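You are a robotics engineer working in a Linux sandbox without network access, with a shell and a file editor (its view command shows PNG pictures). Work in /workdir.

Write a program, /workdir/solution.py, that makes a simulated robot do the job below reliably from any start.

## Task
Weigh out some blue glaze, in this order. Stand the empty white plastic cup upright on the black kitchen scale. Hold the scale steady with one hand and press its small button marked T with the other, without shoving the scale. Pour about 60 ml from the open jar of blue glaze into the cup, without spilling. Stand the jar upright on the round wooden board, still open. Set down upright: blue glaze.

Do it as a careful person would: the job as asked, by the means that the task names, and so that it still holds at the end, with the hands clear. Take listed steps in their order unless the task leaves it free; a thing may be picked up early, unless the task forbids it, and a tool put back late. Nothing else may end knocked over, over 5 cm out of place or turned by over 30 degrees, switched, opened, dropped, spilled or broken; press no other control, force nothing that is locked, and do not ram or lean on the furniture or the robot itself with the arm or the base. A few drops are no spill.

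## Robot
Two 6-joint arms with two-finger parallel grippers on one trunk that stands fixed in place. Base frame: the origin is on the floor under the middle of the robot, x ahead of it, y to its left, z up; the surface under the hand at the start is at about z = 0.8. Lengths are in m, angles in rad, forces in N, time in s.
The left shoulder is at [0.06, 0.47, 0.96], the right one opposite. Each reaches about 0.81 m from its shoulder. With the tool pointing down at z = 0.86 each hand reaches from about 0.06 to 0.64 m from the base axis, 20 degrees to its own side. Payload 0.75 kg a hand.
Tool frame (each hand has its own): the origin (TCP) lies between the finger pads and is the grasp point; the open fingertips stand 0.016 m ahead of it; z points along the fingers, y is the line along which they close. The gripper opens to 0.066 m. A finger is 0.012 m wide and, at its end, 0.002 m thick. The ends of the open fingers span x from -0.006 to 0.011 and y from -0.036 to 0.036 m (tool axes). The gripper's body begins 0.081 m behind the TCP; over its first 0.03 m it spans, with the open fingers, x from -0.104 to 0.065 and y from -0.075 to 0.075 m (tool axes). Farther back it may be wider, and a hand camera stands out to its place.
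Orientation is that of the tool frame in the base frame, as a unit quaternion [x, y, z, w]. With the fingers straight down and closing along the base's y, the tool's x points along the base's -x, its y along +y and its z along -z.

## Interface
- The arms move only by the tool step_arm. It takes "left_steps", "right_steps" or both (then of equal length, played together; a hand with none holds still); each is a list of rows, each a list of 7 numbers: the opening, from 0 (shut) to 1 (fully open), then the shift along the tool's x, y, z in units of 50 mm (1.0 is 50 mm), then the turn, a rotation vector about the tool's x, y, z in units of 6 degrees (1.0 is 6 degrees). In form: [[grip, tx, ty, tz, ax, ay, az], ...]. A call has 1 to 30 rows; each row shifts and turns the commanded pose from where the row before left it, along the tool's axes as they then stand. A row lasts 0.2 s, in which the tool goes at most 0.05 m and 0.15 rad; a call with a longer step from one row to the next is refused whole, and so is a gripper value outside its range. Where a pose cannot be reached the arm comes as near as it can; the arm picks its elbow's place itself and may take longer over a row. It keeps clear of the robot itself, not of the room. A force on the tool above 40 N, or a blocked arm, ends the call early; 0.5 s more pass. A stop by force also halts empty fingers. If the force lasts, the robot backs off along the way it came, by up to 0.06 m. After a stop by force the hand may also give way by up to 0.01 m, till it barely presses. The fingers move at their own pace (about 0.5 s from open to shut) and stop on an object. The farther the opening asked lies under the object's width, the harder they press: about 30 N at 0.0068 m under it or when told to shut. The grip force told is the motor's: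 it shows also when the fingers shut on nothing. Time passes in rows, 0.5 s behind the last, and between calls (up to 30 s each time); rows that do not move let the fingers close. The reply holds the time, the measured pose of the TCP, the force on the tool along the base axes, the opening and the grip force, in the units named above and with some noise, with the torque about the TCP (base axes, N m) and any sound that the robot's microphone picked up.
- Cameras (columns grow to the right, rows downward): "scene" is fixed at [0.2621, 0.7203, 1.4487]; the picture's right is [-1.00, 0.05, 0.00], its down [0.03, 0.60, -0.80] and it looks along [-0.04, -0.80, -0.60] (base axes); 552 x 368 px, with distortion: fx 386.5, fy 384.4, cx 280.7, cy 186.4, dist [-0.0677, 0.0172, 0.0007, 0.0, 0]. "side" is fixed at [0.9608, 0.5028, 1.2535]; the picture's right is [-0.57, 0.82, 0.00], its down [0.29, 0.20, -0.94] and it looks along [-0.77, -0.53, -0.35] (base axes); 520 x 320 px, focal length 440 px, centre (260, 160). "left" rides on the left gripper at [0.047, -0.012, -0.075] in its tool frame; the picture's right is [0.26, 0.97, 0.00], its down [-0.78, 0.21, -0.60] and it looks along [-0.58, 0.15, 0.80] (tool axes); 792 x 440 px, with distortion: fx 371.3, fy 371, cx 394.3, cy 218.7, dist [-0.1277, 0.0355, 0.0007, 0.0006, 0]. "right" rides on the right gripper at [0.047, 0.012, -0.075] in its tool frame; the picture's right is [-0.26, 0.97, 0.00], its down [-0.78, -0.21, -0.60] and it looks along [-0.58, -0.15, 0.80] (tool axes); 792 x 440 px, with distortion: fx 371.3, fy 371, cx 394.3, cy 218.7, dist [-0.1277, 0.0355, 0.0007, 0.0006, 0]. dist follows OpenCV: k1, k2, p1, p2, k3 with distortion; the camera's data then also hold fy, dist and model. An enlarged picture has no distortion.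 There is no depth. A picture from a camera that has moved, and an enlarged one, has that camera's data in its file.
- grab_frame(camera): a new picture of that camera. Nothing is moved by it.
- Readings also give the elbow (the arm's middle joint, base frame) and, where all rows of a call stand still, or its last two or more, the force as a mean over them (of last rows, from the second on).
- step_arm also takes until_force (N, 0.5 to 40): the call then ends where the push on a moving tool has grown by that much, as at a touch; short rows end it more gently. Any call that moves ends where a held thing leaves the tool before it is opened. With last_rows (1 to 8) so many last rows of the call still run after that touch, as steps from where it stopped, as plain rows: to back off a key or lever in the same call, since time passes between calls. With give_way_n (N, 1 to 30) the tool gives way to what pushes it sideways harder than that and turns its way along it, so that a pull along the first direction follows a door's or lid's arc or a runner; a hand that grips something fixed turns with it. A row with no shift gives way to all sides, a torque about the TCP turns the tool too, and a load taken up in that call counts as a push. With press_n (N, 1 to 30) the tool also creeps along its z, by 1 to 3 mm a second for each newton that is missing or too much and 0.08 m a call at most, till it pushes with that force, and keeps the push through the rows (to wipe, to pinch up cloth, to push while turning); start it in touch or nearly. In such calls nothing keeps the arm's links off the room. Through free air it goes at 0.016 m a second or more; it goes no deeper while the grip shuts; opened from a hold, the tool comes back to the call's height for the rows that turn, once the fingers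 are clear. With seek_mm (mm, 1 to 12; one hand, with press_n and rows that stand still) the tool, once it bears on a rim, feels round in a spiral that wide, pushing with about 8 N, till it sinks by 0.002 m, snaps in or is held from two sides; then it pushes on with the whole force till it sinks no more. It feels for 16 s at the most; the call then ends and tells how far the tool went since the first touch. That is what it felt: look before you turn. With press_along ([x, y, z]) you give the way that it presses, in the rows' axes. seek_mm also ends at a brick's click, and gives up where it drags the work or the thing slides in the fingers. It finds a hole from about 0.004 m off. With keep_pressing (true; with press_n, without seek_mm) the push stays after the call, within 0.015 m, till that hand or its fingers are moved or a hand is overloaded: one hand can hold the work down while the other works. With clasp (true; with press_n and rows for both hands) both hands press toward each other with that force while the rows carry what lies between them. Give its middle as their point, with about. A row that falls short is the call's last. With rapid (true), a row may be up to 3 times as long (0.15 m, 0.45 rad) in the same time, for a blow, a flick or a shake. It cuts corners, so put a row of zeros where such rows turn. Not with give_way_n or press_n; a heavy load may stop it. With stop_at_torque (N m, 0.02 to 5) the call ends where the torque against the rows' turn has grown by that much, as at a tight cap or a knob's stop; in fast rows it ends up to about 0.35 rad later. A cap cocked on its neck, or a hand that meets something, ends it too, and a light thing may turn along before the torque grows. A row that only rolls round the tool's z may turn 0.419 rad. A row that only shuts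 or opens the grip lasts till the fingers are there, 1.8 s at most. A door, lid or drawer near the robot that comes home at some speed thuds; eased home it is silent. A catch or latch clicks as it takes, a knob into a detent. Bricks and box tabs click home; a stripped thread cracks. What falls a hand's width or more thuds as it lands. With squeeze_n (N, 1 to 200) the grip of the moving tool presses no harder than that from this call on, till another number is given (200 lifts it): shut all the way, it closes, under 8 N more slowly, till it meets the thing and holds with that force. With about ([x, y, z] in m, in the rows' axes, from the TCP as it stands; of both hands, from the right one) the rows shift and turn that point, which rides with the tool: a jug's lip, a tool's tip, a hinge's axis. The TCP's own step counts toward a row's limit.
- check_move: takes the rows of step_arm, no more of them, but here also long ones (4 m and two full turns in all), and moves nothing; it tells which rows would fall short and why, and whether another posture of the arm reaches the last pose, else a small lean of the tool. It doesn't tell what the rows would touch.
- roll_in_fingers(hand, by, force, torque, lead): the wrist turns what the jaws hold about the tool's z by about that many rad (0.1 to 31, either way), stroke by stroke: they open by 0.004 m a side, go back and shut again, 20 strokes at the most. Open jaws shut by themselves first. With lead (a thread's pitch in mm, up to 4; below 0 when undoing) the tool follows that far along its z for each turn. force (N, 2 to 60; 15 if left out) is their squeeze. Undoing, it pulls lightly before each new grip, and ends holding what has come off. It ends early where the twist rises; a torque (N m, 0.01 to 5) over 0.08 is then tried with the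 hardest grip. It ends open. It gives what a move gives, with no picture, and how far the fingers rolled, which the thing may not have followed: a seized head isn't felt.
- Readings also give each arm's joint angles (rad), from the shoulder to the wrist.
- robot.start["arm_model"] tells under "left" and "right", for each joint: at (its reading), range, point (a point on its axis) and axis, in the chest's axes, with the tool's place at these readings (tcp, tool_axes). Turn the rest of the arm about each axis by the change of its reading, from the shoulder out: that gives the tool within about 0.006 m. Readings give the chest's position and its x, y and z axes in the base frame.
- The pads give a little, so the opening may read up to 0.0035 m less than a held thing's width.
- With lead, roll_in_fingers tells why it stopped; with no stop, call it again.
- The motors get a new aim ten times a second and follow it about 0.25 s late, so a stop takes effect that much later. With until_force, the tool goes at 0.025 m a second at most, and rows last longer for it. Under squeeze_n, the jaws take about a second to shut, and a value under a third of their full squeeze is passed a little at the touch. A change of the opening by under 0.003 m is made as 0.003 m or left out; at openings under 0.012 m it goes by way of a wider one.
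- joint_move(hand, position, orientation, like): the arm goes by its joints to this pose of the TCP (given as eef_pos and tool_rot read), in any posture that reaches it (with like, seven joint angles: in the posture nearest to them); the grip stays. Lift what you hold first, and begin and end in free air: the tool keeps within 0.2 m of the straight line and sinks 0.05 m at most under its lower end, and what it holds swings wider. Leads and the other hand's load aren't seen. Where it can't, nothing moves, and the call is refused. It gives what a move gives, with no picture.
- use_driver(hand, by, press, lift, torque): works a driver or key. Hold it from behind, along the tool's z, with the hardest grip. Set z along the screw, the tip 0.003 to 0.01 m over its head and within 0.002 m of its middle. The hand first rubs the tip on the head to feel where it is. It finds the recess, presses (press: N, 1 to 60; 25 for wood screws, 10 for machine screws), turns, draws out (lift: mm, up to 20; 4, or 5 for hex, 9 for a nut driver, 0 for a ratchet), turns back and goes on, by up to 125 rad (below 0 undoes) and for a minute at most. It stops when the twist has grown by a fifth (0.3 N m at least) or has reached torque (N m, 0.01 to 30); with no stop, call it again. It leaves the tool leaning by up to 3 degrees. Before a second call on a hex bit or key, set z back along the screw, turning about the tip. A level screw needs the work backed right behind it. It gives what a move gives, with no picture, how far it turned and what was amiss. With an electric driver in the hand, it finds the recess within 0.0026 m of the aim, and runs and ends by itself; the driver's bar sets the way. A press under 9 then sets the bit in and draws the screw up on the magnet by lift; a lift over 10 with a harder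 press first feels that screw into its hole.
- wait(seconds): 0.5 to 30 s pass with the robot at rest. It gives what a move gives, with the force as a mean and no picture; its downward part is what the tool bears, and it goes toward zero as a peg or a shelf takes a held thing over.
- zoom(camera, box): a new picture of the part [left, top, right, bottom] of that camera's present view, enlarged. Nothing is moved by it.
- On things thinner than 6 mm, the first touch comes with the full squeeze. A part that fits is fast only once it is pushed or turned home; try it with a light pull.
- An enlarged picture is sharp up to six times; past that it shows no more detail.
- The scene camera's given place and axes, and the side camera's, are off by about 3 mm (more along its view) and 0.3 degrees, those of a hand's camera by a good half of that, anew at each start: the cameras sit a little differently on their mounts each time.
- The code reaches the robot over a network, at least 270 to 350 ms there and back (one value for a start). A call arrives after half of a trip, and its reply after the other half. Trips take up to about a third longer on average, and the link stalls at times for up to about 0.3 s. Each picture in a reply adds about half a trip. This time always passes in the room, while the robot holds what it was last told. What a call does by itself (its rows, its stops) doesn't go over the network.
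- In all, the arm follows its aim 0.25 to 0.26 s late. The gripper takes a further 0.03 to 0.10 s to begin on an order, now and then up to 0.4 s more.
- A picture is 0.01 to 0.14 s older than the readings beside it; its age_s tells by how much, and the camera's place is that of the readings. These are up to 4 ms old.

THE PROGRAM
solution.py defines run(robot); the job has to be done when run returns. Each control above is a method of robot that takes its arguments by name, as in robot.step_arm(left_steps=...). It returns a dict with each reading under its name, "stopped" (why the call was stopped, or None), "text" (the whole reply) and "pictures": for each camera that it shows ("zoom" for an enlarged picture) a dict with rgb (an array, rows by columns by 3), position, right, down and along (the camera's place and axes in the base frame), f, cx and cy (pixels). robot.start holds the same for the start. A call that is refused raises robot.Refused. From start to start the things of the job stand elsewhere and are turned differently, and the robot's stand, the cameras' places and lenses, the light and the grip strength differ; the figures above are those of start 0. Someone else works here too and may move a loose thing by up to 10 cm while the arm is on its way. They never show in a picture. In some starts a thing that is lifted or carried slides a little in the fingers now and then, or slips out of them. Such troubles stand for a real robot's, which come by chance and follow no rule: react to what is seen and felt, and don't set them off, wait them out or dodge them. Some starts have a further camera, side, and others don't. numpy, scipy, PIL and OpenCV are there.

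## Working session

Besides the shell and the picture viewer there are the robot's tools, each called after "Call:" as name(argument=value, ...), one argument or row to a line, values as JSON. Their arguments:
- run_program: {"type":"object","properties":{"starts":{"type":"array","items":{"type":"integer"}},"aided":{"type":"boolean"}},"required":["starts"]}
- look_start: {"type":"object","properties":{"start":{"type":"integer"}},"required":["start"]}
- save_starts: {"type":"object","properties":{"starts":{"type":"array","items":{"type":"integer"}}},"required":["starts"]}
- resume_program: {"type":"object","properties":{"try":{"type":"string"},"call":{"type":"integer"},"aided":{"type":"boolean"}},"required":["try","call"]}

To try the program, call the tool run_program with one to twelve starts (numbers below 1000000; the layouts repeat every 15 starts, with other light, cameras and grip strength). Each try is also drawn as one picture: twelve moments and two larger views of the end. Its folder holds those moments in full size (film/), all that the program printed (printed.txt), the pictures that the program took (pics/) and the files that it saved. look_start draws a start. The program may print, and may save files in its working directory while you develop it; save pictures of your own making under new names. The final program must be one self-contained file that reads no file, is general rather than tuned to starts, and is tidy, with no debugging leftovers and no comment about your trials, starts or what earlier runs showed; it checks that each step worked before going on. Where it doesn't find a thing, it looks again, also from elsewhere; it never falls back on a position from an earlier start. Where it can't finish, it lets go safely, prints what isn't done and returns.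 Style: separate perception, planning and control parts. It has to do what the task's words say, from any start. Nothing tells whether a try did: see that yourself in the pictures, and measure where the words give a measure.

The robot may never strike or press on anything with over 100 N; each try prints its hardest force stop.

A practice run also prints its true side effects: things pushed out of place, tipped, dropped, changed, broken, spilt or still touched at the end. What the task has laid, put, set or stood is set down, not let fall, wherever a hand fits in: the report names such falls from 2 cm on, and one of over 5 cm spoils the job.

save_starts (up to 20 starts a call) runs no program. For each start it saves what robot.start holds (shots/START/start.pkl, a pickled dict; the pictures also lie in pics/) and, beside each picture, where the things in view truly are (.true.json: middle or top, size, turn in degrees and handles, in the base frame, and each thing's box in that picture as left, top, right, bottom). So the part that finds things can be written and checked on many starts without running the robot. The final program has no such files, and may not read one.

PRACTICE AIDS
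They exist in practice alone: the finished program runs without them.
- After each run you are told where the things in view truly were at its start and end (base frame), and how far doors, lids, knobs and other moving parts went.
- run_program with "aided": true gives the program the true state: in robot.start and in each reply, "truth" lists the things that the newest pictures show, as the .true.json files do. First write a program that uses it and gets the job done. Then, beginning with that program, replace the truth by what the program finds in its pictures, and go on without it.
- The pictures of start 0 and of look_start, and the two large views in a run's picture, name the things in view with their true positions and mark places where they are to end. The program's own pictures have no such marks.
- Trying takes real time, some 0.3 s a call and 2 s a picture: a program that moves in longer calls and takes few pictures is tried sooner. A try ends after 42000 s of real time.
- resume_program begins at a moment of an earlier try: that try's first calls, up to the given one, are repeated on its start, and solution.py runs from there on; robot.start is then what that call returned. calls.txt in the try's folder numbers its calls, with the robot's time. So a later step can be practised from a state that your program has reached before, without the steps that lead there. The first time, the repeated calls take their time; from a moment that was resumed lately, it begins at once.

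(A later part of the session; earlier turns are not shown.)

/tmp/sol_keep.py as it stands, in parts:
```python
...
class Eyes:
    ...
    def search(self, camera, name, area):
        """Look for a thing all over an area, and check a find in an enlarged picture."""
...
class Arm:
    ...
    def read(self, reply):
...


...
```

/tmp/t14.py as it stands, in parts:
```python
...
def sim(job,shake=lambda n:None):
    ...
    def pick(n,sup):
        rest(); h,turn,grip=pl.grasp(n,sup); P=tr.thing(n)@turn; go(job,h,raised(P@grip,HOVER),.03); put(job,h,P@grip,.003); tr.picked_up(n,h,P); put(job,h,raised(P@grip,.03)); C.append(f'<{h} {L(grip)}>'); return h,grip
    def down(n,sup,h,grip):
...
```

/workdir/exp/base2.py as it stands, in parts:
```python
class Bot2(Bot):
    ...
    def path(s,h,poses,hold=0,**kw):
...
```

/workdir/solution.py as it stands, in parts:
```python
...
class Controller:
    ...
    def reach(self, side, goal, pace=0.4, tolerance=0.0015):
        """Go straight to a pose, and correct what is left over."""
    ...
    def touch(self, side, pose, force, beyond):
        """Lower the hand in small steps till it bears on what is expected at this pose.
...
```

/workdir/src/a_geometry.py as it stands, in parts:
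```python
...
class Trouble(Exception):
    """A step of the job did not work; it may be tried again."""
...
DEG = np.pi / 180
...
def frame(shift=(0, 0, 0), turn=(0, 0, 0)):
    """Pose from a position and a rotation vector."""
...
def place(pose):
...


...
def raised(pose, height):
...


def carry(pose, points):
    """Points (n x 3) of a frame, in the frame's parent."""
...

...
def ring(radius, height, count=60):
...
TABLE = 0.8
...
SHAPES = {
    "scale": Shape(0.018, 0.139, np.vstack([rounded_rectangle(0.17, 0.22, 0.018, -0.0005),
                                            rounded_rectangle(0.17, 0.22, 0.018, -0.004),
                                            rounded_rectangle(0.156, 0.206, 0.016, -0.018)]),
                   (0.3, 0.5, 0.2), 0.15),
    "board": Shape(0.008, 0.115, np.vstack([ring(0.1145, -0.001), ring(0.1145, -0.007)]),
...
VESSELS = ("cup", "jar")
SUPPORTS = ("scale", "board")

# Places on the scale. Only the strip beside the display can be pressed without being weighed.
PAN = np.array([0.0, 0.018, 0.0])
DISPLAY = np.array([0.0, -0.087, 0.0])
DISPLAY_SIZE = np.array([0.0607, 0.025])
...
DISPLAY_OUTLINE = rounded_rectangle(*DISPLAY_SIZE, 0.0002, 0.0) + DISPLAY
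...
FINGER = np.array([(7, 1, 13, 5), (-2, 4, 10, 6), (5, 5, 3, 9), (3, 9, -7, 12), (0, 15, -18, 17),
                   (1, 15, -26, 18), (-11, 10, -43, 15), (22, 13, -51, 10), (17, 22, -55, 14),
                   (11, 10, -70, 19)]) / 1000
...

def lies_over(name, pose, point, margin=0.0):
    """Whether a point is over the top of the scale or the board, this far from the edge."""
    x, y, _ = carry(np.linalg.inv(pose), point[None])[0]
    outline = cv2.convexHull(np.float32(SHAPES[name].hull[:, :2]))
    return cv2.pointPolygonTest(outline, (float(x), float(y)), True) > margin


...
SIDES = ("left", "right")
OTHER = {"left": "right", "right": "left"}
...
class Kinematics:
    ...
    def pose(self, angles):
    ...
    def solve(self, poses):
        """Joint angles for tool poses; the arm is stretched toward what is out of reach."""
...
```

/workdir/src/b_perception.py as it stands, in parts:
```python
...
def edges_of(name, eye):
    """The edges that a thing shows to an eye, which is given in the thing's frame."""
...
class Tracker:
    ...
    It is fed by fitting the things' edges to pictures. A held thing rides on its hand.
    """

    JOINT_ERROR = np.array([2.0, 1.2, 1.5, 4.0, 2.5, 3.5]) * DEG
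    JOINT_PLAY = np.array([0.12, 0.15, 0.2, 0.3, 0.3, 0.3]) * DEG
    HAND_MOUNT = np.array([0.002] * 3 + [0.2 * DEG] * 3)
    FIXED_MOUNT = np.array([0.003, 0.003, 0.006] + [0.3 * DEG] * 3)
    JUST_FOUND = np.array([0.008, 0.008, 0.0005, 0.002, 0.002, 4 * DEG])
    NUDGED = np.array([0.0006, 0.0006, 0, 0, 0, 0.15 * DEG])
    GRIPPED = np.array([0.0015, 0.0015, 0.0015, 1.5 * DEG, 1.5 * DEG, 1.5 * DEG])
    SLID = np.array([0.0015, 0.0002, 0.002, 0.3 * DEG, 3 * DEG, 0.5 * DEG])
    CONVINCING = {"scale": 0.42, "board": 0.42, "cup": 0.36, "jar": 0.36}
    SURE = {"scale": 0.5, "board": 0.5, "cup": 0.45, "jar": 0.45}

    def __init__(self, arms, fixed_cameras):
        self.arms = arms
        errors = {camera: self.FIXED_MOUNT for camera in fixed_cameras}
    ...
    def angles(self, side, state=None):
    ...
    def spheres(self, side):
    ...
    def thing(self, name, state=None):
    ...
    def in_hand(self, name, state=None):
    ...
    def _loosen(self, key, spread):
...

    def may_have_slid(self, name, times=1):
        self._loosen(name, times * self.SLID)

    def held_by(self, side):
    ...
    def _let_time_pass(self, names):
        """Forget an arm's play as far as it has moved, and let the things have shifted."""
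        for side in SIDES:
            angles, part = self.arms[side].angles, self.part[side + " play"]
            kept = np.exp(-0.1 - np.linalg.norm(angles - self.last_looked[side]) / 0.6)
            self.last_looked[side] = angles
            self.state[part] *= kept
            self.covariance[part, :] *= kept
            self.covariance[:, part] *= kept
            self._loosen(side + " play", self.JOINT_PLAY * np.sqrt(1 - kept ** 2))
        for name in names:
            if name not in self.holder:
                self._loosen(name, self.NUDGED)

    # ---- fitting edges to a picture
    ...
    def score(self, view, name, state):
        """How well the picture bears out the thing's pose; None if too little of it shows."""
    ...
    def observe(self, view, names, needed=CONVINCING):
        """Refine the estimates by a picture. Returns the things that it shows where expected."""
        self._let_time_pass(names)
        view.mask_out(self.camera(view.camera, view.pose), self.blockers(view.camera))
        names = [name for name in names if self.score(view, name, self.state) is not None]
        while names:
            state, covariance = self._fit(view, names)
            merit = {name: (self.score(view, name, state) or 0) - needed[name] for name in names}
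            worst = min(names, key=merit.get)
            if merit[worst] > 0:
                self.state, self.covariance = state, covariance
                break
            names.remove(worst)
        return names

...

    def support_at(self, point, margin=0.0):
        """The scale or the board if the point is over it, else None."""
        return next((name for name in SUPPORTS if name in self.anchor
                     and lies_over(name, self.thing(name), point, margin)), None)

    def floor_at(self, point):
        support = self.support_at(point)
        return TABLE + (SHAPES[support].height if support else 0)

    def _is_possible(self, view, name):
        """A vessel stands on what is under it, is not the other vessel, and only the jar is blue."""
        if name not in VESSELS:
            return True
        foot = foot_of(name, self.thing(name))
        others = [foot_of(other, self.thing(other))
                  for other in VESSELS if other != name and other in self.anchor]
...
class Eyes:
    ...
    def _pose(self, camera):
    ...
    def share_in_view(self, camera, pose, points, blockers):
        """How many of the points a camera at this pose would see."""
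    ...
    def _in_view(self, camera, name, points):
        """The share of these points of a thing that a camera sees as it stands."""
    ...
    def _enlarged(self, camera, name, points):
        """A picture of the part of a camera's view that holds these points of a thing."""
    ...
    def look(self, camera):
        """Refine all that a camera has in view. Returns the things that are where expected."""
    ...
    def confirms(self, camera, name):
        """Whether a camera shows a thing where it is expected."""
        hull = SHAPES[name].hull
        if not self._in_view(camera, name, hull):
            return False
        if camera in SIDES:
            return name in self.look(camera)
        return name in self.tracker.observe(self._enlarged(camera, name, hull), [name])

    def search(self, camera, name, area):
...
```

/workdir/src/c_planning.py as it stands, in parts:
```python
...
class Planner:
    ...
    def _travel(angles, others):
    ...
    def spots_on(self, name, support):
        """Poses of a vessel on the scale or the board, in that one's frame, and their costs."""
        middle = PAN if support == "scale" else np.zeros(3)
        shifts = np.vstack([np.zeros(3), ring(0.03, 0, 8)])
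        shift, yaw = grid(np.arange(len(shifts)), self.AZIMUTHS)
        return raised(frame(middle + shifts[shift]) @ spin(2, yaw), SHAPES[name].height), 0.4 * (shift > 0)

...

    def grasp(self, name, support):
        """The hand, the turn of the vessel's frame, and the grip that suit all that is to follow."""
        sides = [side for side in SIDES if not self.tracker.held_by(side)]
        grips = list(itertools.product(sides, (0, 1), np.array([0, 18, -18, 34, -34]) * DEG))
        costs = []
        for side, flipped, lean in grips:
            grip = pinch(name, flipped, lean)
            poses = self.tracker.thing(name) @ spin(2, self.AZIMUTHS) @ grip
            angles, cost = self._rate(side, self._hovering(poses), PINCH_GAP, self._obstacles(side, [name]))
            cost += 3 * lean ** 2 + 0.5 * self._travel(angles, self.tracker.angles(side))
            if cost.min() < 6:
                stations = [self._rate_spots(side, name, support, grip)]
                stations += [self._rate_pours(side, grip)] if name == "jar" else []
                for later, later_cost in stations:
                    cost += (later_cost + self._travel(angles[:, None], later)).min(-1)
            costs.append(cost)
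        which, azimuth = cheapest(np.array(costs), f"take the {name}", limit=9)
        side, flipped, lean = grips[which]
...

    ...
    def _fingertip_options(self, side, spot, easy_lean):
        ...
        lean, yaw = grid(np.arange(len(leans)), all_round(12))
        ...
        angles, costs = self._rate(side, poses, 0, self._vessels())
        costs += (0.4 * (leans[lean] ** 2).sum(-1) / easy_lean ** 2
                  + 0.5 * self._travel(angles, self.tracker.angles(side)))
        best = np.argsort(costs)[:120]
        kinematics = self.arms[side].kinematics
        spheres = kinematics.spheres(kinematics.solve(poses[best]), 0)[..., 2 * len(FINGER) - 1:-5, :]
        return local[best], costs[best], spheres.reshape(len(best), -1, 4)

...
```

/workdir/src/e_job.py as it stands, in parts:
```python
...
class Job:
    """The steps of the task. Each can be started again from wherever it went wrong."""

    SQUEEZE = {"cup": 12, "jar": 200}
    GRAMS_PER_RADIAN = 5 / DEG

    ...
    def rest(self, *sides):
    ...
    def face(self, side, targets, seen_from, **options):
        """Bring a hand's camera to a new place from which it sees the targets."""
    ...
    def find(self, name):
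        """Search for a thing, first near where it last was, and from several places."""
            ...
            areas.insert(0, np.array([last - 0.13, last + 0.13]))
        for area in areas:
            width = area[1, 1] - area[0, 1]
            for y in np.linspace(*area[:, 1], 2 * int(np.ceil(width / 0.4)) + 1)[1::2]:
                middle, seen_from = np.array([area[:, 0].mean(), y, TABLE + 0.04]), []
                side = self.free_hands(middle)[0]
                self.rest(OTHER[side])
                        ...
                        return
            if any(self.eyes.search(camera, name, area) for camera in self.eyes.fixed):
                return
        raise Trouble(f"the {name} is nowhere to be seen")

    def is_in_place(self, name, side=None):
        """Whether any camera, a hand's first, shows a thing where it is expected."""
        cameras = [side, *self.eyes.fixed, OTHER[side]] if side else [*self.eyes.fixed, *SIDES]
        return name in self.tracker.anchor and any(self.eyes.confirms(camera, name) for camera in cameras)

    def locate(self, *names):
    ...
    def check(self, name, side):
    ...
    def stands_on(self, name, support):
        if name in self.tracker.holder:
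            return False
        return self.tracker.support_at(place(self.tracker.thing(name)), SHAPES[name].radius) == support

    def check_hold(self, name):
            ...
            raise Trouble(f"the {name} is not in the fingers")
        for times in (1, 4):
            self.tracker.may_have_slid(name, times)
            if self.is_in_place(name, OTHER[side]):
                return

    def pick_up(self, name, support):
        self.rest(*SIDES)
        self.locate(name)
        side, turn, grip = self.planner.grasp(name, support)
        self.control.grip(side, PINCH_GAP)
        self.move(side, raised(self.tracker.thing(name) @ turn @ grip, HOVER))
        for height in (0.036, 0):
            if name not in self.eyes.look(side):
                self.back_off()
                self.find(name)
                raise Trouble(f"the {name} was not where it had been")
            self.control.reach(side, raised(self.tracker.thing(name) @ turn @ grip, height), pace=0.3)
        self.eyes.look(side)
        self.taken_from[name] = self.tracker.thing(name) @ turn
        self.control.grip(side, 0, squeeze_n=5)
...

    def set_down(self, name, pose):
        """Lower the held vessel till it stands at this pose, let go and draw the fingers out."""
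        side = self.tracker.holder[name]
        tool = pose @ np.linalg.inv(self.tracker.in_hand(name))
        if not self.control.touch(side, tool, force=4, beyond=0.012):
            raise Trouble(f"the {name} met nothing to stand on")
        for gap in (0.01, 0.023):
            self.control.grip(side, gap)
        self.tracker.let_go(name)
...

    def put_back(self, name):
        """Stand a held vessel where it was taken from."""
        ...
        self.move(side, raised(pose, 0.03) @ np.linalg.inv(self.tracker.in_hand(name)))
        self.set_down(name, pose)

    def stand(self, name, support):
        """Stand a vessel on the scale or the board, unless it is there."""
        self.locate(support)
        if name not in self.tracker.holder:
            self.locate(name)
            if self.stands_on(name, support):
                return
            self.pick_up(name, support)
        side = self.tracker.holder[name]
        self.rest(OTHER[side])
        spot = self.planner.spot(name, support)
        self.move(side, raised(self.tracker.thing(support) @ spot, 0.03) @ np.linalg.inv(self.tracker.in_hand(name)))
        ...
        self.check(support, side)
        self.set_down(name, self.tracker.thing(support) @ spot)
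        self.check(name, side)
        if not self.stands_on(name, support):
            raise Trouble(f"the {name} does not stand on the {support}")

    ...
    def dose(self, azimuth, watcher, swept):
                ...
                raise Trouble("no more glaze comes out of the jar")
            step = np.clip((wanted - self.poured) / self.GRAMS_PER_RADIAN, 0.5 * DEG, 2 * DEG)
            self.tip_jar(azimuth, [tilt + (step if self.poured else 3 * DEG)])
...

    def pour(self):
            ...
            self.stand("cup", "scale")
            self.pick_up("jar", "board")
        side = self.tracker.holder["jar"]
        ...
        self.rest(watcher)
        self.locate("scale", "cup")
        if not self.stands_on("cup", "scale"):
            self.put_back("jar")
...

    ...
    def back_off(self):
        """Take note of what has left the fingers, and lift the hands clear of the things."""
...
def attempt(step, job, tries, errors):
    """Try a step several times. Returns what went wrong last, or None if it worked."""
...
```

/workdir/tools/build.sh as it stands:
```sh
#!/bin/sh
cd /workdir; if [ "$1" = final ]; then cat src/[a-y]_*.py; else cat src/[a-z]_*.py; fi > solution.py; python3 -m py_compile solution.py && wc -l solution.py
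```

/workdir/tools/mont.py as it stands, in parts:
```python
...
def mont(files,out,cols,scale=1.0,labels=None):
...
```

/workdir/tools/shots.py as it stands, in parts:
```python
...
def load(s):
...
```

View /workdir/view/a.png

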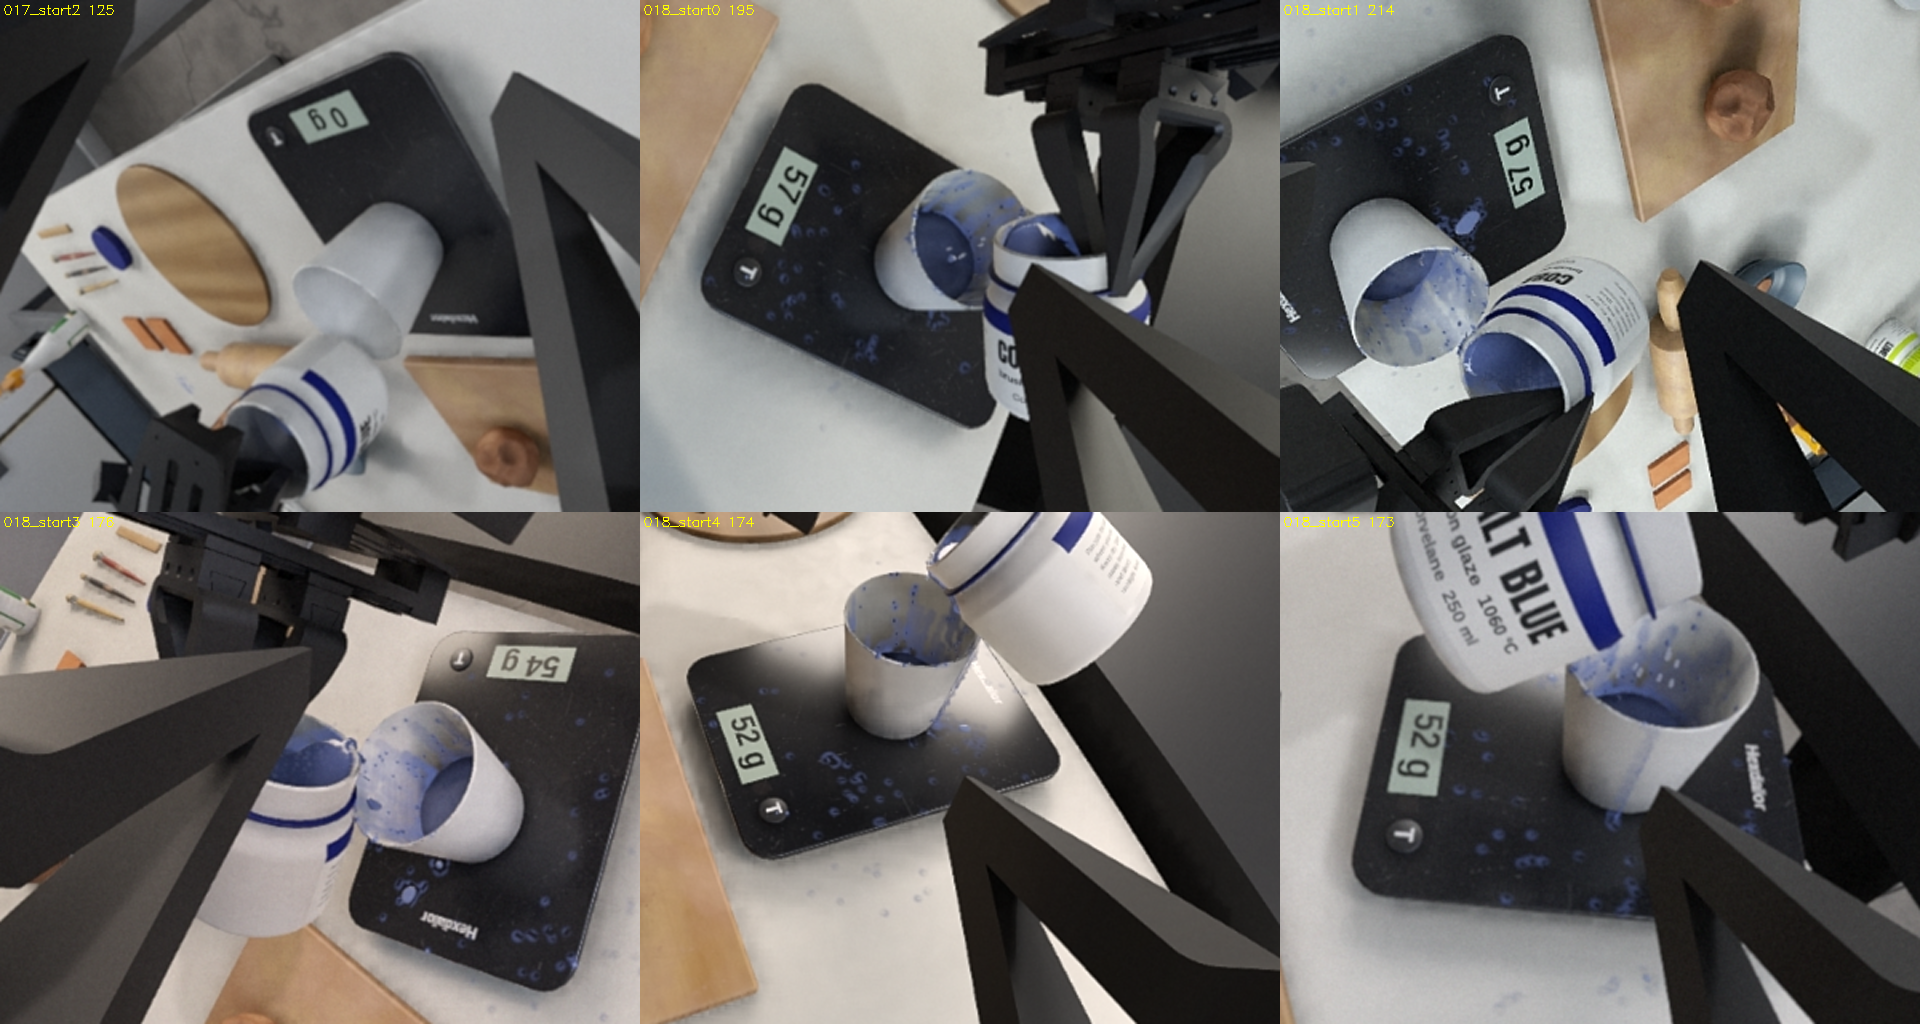

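```bash
cd /workdir; for s in 3 4; do grep -E "observe left .*cup|grams left|tip_jar" runs/018_start$s/out.txt | tail -22 | cut -c1-50 | tr '\n' ';'; echo; done; python3 - <<'E'
import sys,glob,pickle,cv2,re,numpy as np; sys.path.insert(0,'/workdir/tools'); from mont import mont
d='/workdir/runs/018_start4'; D=pickle.load(open(d+'/log.pkl','rb'))['log']; L=open(d+'/out.txt').read().split('\n')
end=max(i for i,l in enumerate(L) if 'tip_jar 0.0' in l)
N=[int(l[1:].split()[0]) for l in L[:end] if re.search(r'observe (left|right) .*cup',l)][-6:]
ims=[cv2.resize(cv2.imdecode(D[n-1][2]['pictures']['left']['rgb'],1)[0:200,330:570,::-1].copy(),None,fx=2.6,fy=2.6,interpolation=cv2.INTER_CUBIC) for n in N]
mont(ims,'/workdir/view/a.png',3,1,[str(n) for n in N])
E
```

```text
[155 t=276.6] tip_jar 51.5 -> 51.7 lip (2 -1 54);[156 t=276.6] grams left 0;[157 t=276.6] observe left scale 0.76(5 1 -1) cup ;[158 t=279.6] tip_jar 54.5 -> 54.5 lip (3 -2 50);[159 t=279.6] grams left 6;[160 t=279.6] observe left scale 0.76(6 1 -1) cup ;[161 t=282.2] tip_jar 56.4 -> 56.2 lip (2 -0 47);[163 t=284.0] grams left 22;[164 t=284.0] observe left scale 0.76(5 1 -1) cup ;[165 t=286.6] tip_jar 58.2 -> 58.4 lip (3 -1 47);[167 t=288.5] grams left 32;[168 t=288.5] observe left scale 0.76(5 1 -1) cup ;[169 t=291.1] tip_jar 60.4 -> 60.5 lip (3 -2 43);[171 t=292.9] grams left 43;[172 t=292.9] observe left scale 0.76(6 1 -1) cup ;[173 t=295.6] tip_jar 62.6 -> 62.8 lip (3 0 42);[175 t=297.4] grams left 53;[176 t=297.4] observe left scale 0.75(6 1 -1) cup ;[177 t=300.1] tip_jar 64.0 -> 63.7 lip (3 -1 40);[179 t=301.9] grams left 60;[180 t=309.4] tip_jar 0.0 -> 0.2 lip (5 -3 113);[181 t=309.4] grams left 60;
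[153 t=278.9] tip_jar 50.5 -> 50.5 lip (-1 2 56);[154 t=278.9] grams left 0;[155 t=278.9] observe left scale 0.76(0 0 -1) boar;[156 t=281.9] tip_jar 53.6 -> 53.8 lip (-2 2 52);[157 t=281.9] grams left 4;[158 t=281.9] observe left scale 0.76(-0 0 -1) boa;[159 t=284.5] tip_jar 55.6 -> 55.6 lip (-3 3 48);[161 t=286.4] grams left 21;[162 t=286.4] observe left scale 0.74(-0 0 -1) boa;[163 t=289.1] tip_jar 57.8 -> 57.8 lip (-2 2 47);[165 t=290.9] grams left 31;[166 t=290.9] observe left scale 0.76(-0 0 -1) boa;[167 t=293.5] tip_jar 59.8 -> 59.8 lip (-3 2 44);[169 t=295.3] grams left 41;[170 t=295.3] observe left scale 0.76(-0 0 -1) boa;[171 t=298.0] tip_jar 61.9 -> 61.9 lip (-2 2 43);[173 t=299.8] grams left 51;[174 t=299.8] observe left scale 0.75(-0 0 -1) boa;[175 t=302.5] tip_jar 63.6 -> 63.7 lip (-2 3 41);[177 t=304.3] grams left 60;[178 t=311.9] tip_jar 0.0 -> 0.4 lip (-2 2 113);[179 t=311.9] grams left 60;
```

View /workdir/view/a.png

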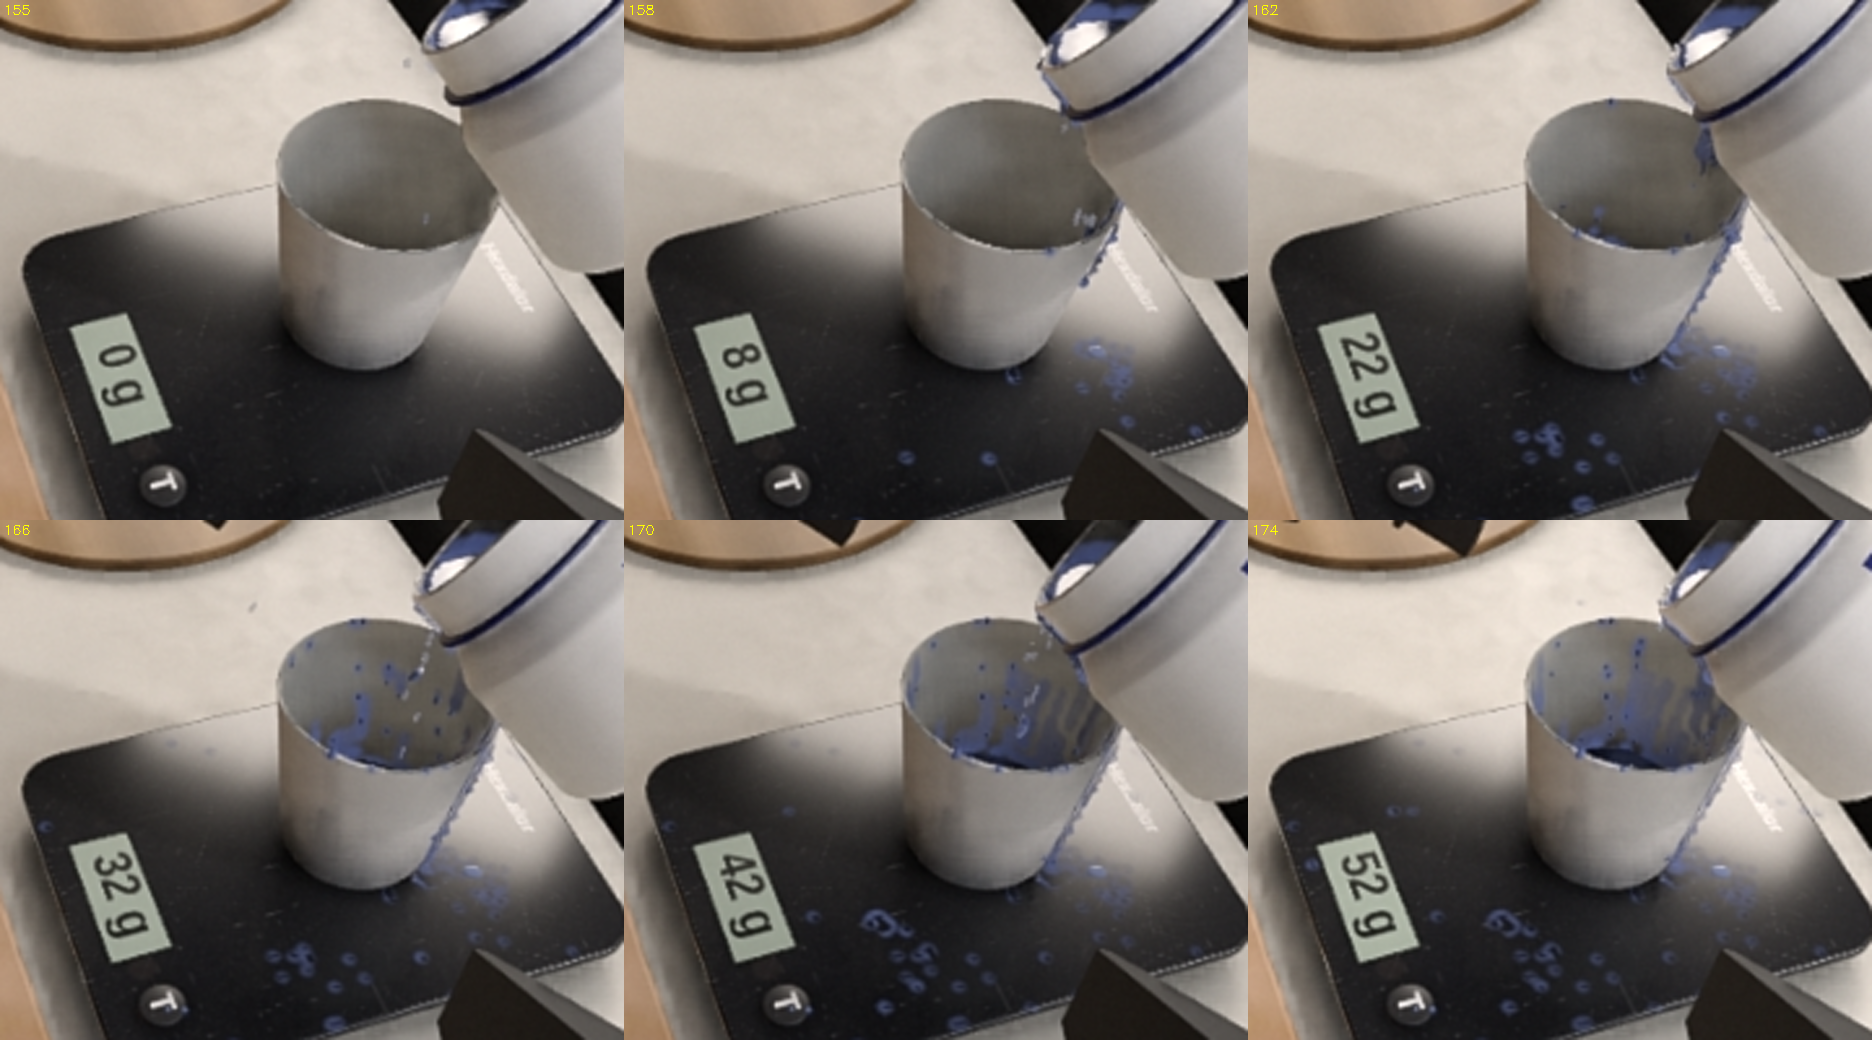

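```bash
cd /workdir; python3 - <<'E'
import sys; sys.path.insert(0,'tools'); from ed import sub
sub('b_perception.py',
('''    def may_have_slid(self, name, times=1):
        self._loosen(name, times * self.SLID)
''','''    def doubt(self, name, times=1):
        """Allow for a thing having slid in the fingers, or having been nudged."""
        self._loosen(name, times * (self.SLID if name in self.holder else self.NUDGED))
'''),
('''        for name in names:
            if name not in self.holder:
                self._loosen(name, self.NUDGED)
''','''        for name in names:
            self.doubt(name)
'''),
("NUDGED = np.array([0.0006, 0.0006, 0, 0, 0, 0.15 * DEG])","NUDGED = np.array([0.0008, 0.0008, 0, 0, 0, 0.2 * DEG])"),
("""        hull = SHAPES[name].hull
        if not self._in_view(camera, name, hull):
            return False
        if camera in SIDES:
            return name in self.look(camera)
        return name in self.tracker.observe(self._enlarged(camera, name, hull), [name])
""","""        eye = place(np.linalg.inv(self.tracker.thing(name)) @ self._pose(camera))
        seen = self._in_view(camera, name, edges_of(name, eye).points)
        if seen < 0.15 or name == self.tracker.held_by(camera):
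            return False
        if camera in SIDES:
            return name in self.look(camera)
        return name in self.tracker.observe(self._enlarged(camera, name, SHAPES[name].hull), [name])
"""),
("""            merit = {name: (self.score(view, name, state) or 0) - needed[name] for name in names}
""","""            merit = {name: max(self.score(view, name, each) or 0 for each in (state, self.state))
                     - needed[name] for name in names}
"""))
sub('c_planning.py',
("""        costs += (0.4 * (leans[lean] ** 2).sum(-1) / easy_lean ** 2
                  + 0.5 * self._travel(angles, self.tracker.angles(side)))
        best = np.argsort(costs)[:120]
        kinematics = self.arms[side].kinematics
""","""        kinematics, near = self.arms[side].kinematics, raised(poses[:, 1], 0.025)
        fingers = kinematics.spheres(kinematics.solve(near), 0)[:, :2 * len(FINGER)]
        display = carry(self.tracker.thing("scale"), DISPLAY + ring(0.015, 0, 12))
        seen = self.eyes.share_in_view(side, near @ self.eyes.mounts[side], display, fingers)
        costs += (0.4 * (leans[lean] ** 2).sum(-1) / easy_lean ** 2 + 0.5 * (1 - seen)
                  + 0.5 * self._travel(angles, self.tracker.angles(side)))
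        best = np.argsort(costs)[:120]
"""),
("""        middle = PAN if support == "scale" else np.zeros(3)
""",""),
("frame(middle + shifts[shift])","frame(SUPPORTS[support] + shifts[shift])"))
sub('a_geometry.py',
('''SUPPORTS = ("scale", "board")

# Places on the scale. Only the strip beside the display can be pressed without being weighed.
PAN = np.array([0.0, 0.018, 0.0])
''','''
# What a vessel is stood on, and the middle of the room that there is for it.
SUPPORTS = {"scale": np.array([0.0, 0.018, 0.0]), "board": np.zeros(3)}

# Places on the scale. Only the strip beside the display can be pressed without being weighed.
'''),
('''def lies_over(name, pose, point, margin=0.0):
    """Whether a point is over the top of the scale or the board, this far from the edge."""''','''def lies_over(name, pose, point):
    """Whether a point is over the top of the scale or the board."""'''),
("True) > margin","False) > 0"))
sub('b_perception.py',
('''    def support_at(self, point, margin=0.0):
        """The scale or the board if the point is over it, else None."""
        return next((name for name in SUPPORTS if name in self.anchor
                     and lies_over(name, self.thing(name), point, margin)), None)

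    def floor_at(self, point):
        support = self.support_at(point)
        return TABLE + (SHAPES[support].height if support else 0)
''','''    def floor_at(self, point):
        """The height of the scale, the board or the table under a point."""
        return TABLE + sum(SHAPES[name].height for name in SUPPORTS
                           if name in self.anchor and lies_over(name, self.thing(name), point))

    def is_over(self, name, support):
        """Whether a vessel is well within the room on the scale or the board."""
        local = place(np.linalg.inv(self.thing(support)) @ self.thing(name)) - SUPPORTS[support]
        return np.linalg.norm(local[:2]) < 0.045
'''))
sub('e_job.py',
('''        for area in areas:
            width = area[1, 1] - area[0, 1]
''','''        for area in areas:
            if any(self.eyes.search(camera, name, area) for camera in self.eyes.fixed):
                return
            width = area[1, 1] - area[0, 1]
'''),
('''                        return
            if any(self.eyes.search(camera, name, area) for camera in self.eyes.fixed):
                return
''','''                        return
'''),
('''        """Whether any camera, a hand's first, shows a thing where it is expected."""
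        cameras = [side, *self.eyes.fixed, OTHER[side]] if side else [*self.eyes.fixed, *SIDES]
        return name in self.tracker.anchor and any(self.eyes.confirms(camera, name) for camera in cameras)
''','''        """Whether any camera, this hand's first, shows a thing where it is expected or close by."""
        cameras = [side, OTHER[side], *self.eyes.fixed] if side else [*self.eyes.fixed, *SIDES]
        for times in (0, 5) if name in self.tracker.anchor else ():
            self.tracker.doubt(name, times)
            if any(self.eyes.confirms(camera, name) for camera in cameras):
                return True
        return False
'''),
('''        if name in self.tracker.holder:
            return False
        return self.tracker.support_at(place(self.tracker.thing(name)), SHAPES[name].radius) == support
''','''        self.locate(support, name)
        return self.tracker.is_over(name, support)
'''),
('''        for times in (1, 4):
            self.tracker.may_have_slid(name, times)
            if self.is_in_place(name, OTHER[side]):
                return
''','''        self.is_in_place(name, OTHER[side])
'''),
('''        for height in (0.036, 0):
            if name not in self.eyes.look(side):
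                self.back_off()
                self.find(name)
                raise Trouble(f"the {name} was not where it had been")
            self.control.reach(side, raised(self.tracker.thing(name) @ turn @ grip, height), pace=0.3)
        self.eyes.look(side)
''','''        for height in (0.036, 0):
            self.check(name, side)
            self.control.reach(side, raised(self.tracker.thing(name) @ turn @ grip, height), pace=0.3)
        self.check(name, side)
'''),
('''    def set_down(self, name, pose):
        """Lower the held vessel till it stands at this pose, let go and draw the fingers out."""
        side = self.tracker.holder[name]
        tool = pose @ np.linalg.inv(self.tracker.in_hand(name))
        if not self.control.touch(side, tool, force=4, beyond=0.012):
            raise Trouble(f"the {name} met nothing to stand on")
        for gap in (0.01, 0.023):
''','''    def lower(self, name, pose):
        """Lower the held vessel till it stands at this pose."""
        tool = pose @ np.linalg.inv(self.tracker.in_hand(name))
        if not self.control.touch(self.tracker.holder[name], tool, force=4, beyond=0.012):
            raise Trouble(f"the {name} met nothing to stand on")

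    def release(self, name):
        side = self.tracker.holder[name]
        for gap in (0.01, 0.023):
'''),
('''        self.set_down(name, pose)
''','''        self.lower(name, pose)
        self.release(name)
'''),
('''        self.locate(support)
        if name not in self.tracker.holder:
            self.locate(name)
            if self.stands_on(name, support):
                return
            self.pick_up(name, support)
        side = self.tracker.holder[name]
        self.rest(OTHER[side])
''','''        if name not in self.tracker.holder:
            if self.stands_on(name, support):
                return
            self.pick_up(name, support)
        side = self.tracker.holder[name]
        self.rest(OTHER[side])
        self.locate(support)
'''),
('''        self.set_down(name, self.tracker.thing(support) @ spot)
        self.check(name, side)
''','''        self.lower(name, self.tracker.thing(support) @ spot)
        self.check(support, side)
        self.release(name)
        self.check(name, side)
'''),
('''        self.locate("scale", "cup")
        if not self.stands_on("cup", "scale"):''','''        if not self.stands_on("cup", "scale"):'''),
("GRAMS_PER_RADIAN = 5 / DEG","GRAMS_PER_RADIAN = 6.5 / DEG"),
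("0.5 * DEG, 2 * DEG)","0.3 * DEG, 2 * DEG)"))
E
python3 /tmp/t14.py | cut -c1-70
cat > exp/mass.py <<'E'

def _run(robot):
    job = Job(robot); errors = (Trouble, robot.Refused); k = [0]
    def show(tag):
        job.rest(*SIDES); job.face('left', carry(job.tracker.thing("scale"), DISPLAY_OUTLINE), [])
        v = job.eyes._enlarged('left', 'scale', SHAPES['scale'].hull); cv2.imwrite(f'w{k[0]}_{tag}.png', v.rgb[:, :, ::-1]); k[0] += 1
    def cup_off():
        home = job.taken_from['cup']; job.pick_up('cup', 'scale'); P = job.taken_from['cup'].copy(); P[:3, 3] = place(home); job.taken_from['cup'] = P; job.put_back('cup')
    for step in (job.survey, lambda: job.stand('jar', 'scale'), lambda: show('jar'), job.place_jar, job.place_cup, job.tare, job.pour, job.place_jar, lambda: show('cup'),
                 cup_off, lambda: show('empty'), lambda: job.stand('jar', 'scale'), lambda: show('jar')):
        if attempt(step, job, 3, errors): return
E
tools/build.sh; cat exp/mass.py >> solution.py
```

```text
0 5s take 0.3 <left 6> set 0.2 reac 1.7 <right 13 26> take 0.8 <right 
1 5s take 0.3 <left 6> set 0.2 reac 2.0 <right 0 26> take 0.8 <right 2
2 5s take 0.5 <left 6> set 0.4 reac 1.0 <left 26 13> take 0.8 <right 2
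3 5s take 0.2 <left 6> set 0.1 reac 0.9 <left 26 13> take 0.8 <right 2
4 5s take 0.3 <left 6> set 0.2 reac 1.0 <right 26 13> take 0.5 <right 
5 5s take 0.2 <left 6> set 0.2 reac 1.5 <right 13 13> take 0.8 <right 
6 5s take 0.3 <left 6> set 0.2 reac 1.0 <left 26 13> take 0.8 <right 2
7 5s take 0.2 <left 6> set 0.2 reac 0.8 <left 26 13> take 0.8 <right 2
8 5s take 0.2 <left 6> set 0.2 reac 1.0 <left 26 13> take 0.5 <right 1
9 6s take 0.2 <left 6> set 0.1 reac 0.9 <left 26 13> take 1.2 <right 2
10 5s take 0.4 <left 6> set 0.3 reac 0.9 <left 26 13> take 0.5 <right 
11 5s take 0.3 <left 6> set 0.2 reac 0.9 <left 26 13> take 0.8 <right 
12 5s take 0.2 <left 6> set 0.1 reac 0.9 <right 26 13> take 0.8 <right
13 5s take 0.2 <left 6> set 0.1 reac 0.9 <left 26 13> take 0.8 <right 
14 5s take 0.3 <left 6> set 0.2 reac 0.9 <left 26 13> take 0.8 <right 
1647 solution.py
```

Call:
run_program(
  starts=[4],
  aided=true,
)

```text
start 4: the program ran to its end; ended at 205 s after 95 calls; force stops 0; side effects: none; picture: runs/019_start4/film.png
truly, at the start (base frame, m): mixing cup middle [0.301, 0.17, 0.838], turned 102.0 degrees; scale pan top [0.323, -0.028, 0.818], turned 90.0 degrees; scale middle [0.341, -0.028, 0.809], turned 90.0 degrees; scale tare button middle [0.427, 0.028, 0.819], slid to -0.0 (shut 0.0, open 0.002); blue glaze jar middle [0.257, -0.173, 0.841], turned -6.0 degrees; wooden bat middle [0.325, -0.36, 0.804], turned -90.0 degrees; rolling pin middle [0.485, -0.34, 0.828], turned -90.0 degrees; small ball of soft clay middle [0.56, -0.055, 0.831]; large ball of soft clay middle [0.55, 0.06, 0.834]; clay board middle [0.555, 0.0, 0.806], turned -88.0 degrees; wooden rib middle [0.53, 0.222, 0.803], turned -20.0 degrees; cut-out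 clay disc middle [0.58, -0.33, 0.809], turned -90.0 degrees; cut-out clay disc middle [0.6, -0.31, 0.809], turned -90.0 degrees; scrap dish middle [0.6, -0.33, 0.818], turned -90.0 degrees; cut-out clay disc middle [0.6, -0.35, 0.809], turned -90.0 degrees; cut-out clay disc middle [0.62, -0.33, 0.809], turned -90.0 degrees
truly, at the end (base frame, m): mixing cup middle [0.301, 0.17, 0.838], turned 102.0 degrees; scale pan top [0.323, -0.028, 0.818], turned 90.0 degrees; scale middle [0.341, -0.028, 0.809], turned 90.0 degrees; scale tare button middle [0.427, 0.028, 0.819], slid to -0.0 (shut 0.0, open 0.002); blue glaze jar middle [0.323, -0.03, 0.859], turned 40.0 degrees; wooden bat middle [0.325, -0.36, 0.804], turned -90.0 degrees; blue glaze jar lid middle [0.3, -0.56, 0.807], turned -90.0 degrees; rolling pin middle [0.485, -0.34, 0.828], turned -90.0 degrees; cordless drill middle [0.558, 0.399, 0.893], turned 10.0 degrees; drill trigger middle [0.587, 0.404, 0.915], slid to -0.0 (shut 0.0, open 0.008); drill clutch ring middle [0.613, 0.408, 0.958], turned to 320.4 degrees (shut 0.0, open 320.0); wheel speed dial middle [0.47, 0.622, 0.854], turned to 0.0 degrees (shut 0.0, open 240.0); water bowl middle [0.32, 0.68, 0.831], turned -90.0 degrees; wooden rib middle [0.53, 0.222, 0.803], turned -20.0 degrees; drill chuck with its bit middle [0.65, 0.415, 0.958], turned to 0.0 degrees (shut 0.0, open 90.0); cut-out clay disc middle [0.58, -0.33, 0.809], turned -90.0 degrees
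truly, parts that move: scale tare button slides from 0 (shut) to 2 (open) mm: -0 at the start, -0 to -0 on the way, -0 at the end; drill trigger slides from 0 (shut) to 8 (open) mm: -0 at the start, -0 to -0 on the way, -0 at the end; drill clutch ring turns from 0 (shut) to 320 (open) degrees: 320.4 at the start, 320.4 to 320.4 on the way, 320.4 at the end; drill chuck with its bit turns from 0 (shut) to 90 (open) degrees: 0 at the start, 0 to 0 on the way, 0 at the end; wheel speed dial turns from 0 (shut) to 240 (open) degrees: 0 at the start, 0 to 0 on the way, 0 at the end
[ WARN:0@224.982] global loadsave.cpp:1063 imwrite_ Unsupported depth image for selected encoder is fallbacked to CV_8U.
Setback: found no safe way to take the jar.
Setback: found no safe way to take the jar.
Setback: found no safe way to take the jar.
```

```bash
cd /workdir; python3 - <<'E'
import sys; sys.path.insert(0,'tools'); from ed import sub
sub('c_planning.py',("def grasp(self, name, support):","def grasp(self, name, support, to_pour):"),('if name == "jar" else []','if to_pour else []'))
sub('e_job.py',("def pick_up(self, name, support):","def pick_up(self, name, support, to_pour=False):"),("self.planner.grasp(name, support)","self.planner.grasp(name, support, to_pour)"),('self.pick_up("jar", "board")','self.pick_up("jar", "board", to_pour=True)'))
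E
sed -i "s/pl.grasp(n,sup)/pl.grasp(n,sup,n=='jar')/" /tmp/t14.py; cp /tmp/t14.py tools/tplan.py; sed -i 's/v.rgb\[:, :, ::-1\]/v.rgb[:, :, ::-1].astype(np.uint8)/' exp/mass.py; tools/build.sh; cat exp/mass.py >> solution.py
```

```text
1647 solution.py
```

Call:
run_program(
  starts=[4],
  aided=true,
)

```text
start 4: the program ran to its end; ended at 652 s after 376 calls; force stops 1, the hardest at 50 N; side effects: none; picture: runs/020_start4/film.png
truly, at the start (base frame, m): mixing cup middle [0.301, 0.17, 0.838], turned 102.0 degrees; scale pan top [0.323, -0.028, 0.818], turned 90.0 degrees; scale middle [0.341, -0.028, 0.809], turned 90.0 degrees; scale tare button middle [0.427, 0.028, 0.819], slid to -0.0 (shut 0.0, open 0.002); blue glaze jar middle [0.257, -0.173, 0.841], turned -6.0 degrees; wooden bat middle [0.325, -0.36, 0.804], turned -90.0 degrees; rolling pin middle [0.485, -0.34, 0.828], turned -90.0 degrees; small ball of soft clay middle [0.56, -0.055, 0.831]; large ball of soft clay middle [0.55, 0.06, 0.834]; clay board middle [0.555, 0.0, 0.806], turned -88.0 degrees; wooden rib middle [0.53, 0.222, 0.803], turned -20.0 degrees; cut-out clay disc middle [0.58, -0.33, 0.809], turned -90.0 degrees; cut-out clay disc middle [0.6, -0.31, 0.809], turned -90.0 degrees; scrap dish middle [0.6, -0.33, 0.818], turned -90.0 degrees; cut-out clay disc middle [0.6, -0.35, 0.809], turned -90.0 degrees; cut-out clay disc middle [0.62, -0.33, 0.809], turned -90.0 degrees
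truly, at the end (base frame, m): mixing cup middle [0.273, 0.112, 0.838], turned 64.0 degrees; scale pan top [0.323, -0.028, 0.818], turned 91.0 degrees; scale middle [0.341, -0.028, 0.809], turned 91.0 degrees; scale tare button middle [0.427, 0.028, 0.819], slid to -0.0 (shut 0.0, open 0.002); blue glaze jar middle [0.318, -0.026, 0.859], turned -60.0 degrees; wooden bat middle [0.325, -0.36, 0.804], turned -90.0 degrees; small ball of soft clay middle [0.56, -0.055, 0.831]; large ball of soft clay middle [0.55, 0.06, 0.834]; clay board middle [0.555, 0.0, 0.806], turned -88.0 degrees; blue glaze jar lid middle [0.3, -0.56, 0.807], turned -90.0 degrees; wooden rib middle [0.53, 0.222, 0.803], turned -20.0 degrees; small round pot middle [0.749, -0.074, 0.946], turned -98.0 degrees; rolling pin middle [0.485, -0.34, 0.828], turned -90.0 degrees; small round pot middle [0.768, -0.023, 0.946], turned -98.0 degrees; cut-out clay disc middle [0.6, -0.31, 0.809], turned -90.0 degrees; cut-out clay disc middle [0.58, -0.33, 0.809], turned -90.0 degrees
truly, parts that move: scale tare button slides from 0 (shut) to 2 (open) mm: -0 at the start, -0 to 1.5 on the way, -0 at the end; drill trigger slides from 0 (shut) to 8 (open) mm: -0 at the start, -0 to -0 on the way, -0 at the end; drill clutch ring turns from 0 (shut) to 320 (open) degrees: 320.4 at the start, 320.4 to 320.4 on the way, 320.4 at the end; drill chuck with its bit turns from 0 (shut) to 90 (open) degrees: 0 at the start, 0 to 0 on the way, 0 at the end; wheel speed dial turns from 0 (shut) to 240 (open) degrees: 0 at the start, 0 to 0 on the way, 0 at the end; drill direction selector slides from -4 (shut) to 4 (open) mm: 4 at the start, 4 to 4 on the way, 4 at the end
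Setback: row 2 steps farther than a row can; nothing moved.
Setback: row 3 steps farther than a row can; nothing moved.
Setback: the right arm was stopped: stopped in row 19 (right hand): the force on the tool passed its limit at 50 N (the readings are from after the stop); the commanded pose is now the measured one.
```

```bash
cd /workdir; grep -n -B7 -A2 "^##" runs/020_start4/out.txt | cut -c1-190; python3 - <<'E'
import sys,glob,cv2; sys.path.insert(0,'/workdir/tools'); from mont import mont
F=sorted(glob.glob('/workdir/runs/020_start4/w*.png')); mont([cv2.imread(f) for f in F],'/workdir/view/a.png',2,.9,[f.split('/')[-1] for f in F])
E
```

```text
337-[307 t=530.4] reach right (265 157 883) lean 7 err (-16.4 -61.7 -13.9) F -0.6 other 1.0 gap 0.0039
338-[308 t=531.6] reach right (249 95 864) lean 7 err (3.1 12.9 5.2) F 1.3 other -0.3 gap 0.0039
339-[309 t=533.0] reach right (252 108 867) lean 9 err (2.4 11.6 -0.7) F 14.6 other 1.1 gap 0.0039
340-[309 t=533.0] touch right True off (-10.9 -37.1 -4.8)
341-[310 t=534.2] grip right 0.01 -> 0.0099
342-[311 t=535.5] grip right 0.023 -> 0.0228
343-[312 t=538.6] reach right (254 118 923) lean 10 err (-11.0 -39.9 -11.4) F -0.8 other 0.9 gap 0.0228
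344:## Setback: row 2 steps farther than a row can; nothing moved.
345-[314 t=541.3] reach right (242 78 970) lean 10 err (-12.3 -36.6 -13.2) F 2.6 other 0.4 gap 0.0228
346:## Setback: row 3 steps farther than a row can; nothing moved.
347-[316 t=543.0] reach right (230 41 970) lean 10 err (-2.7 -7.9 9.7) F 1.6 other 0.2 gap 0.0228
348-[317 t=546.4] move right (240 -360 1080) lean 0 err (89 204 127) q (49 21 29 1 126 -21)
--
356-[324 t=566.2] move right (240 -360 1080) lean 0 err (67 58 -16) q (32 -12 102 5 91 3)
357-[325 t=566.2] observe sceneZ jar 0.57(2 -1 0)
358-[325 t=566.2] grasp ('jar', 'scale', False) right grip (-121 -121 13)
359-[326 t=568.6] grip right 0.03 -> 0.03
360-[327 t=571.0] move right (339 -384 959) lean 12 err (71 95 -41) q (33 24 87 -10 90 33)
361-[328 t=571.0] observe sceneZ jar 0.58(2 -1 0)
362-   TEXT ['stops so far: 1, the hardest at 50 N', 'stopped in row 19 (right hand): the force on the tool passed its limit at 50 N (the readings are from after the stop); the commanded pos
363:## Setback: the right arm was stopped: stopped in row 19 (right hand): the force on the tool passed its limit at 50 N (the readings are from after the stop); the commanded pose is now th
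364-   TEXT ['stops so far: 1, the hardest at 50 N']
365-[330 t=580.7] reach right (356 -350 970) lean 9 err (-72.9 -30.7 34.5) F -8.7 other 0.0 gap 0.03
```

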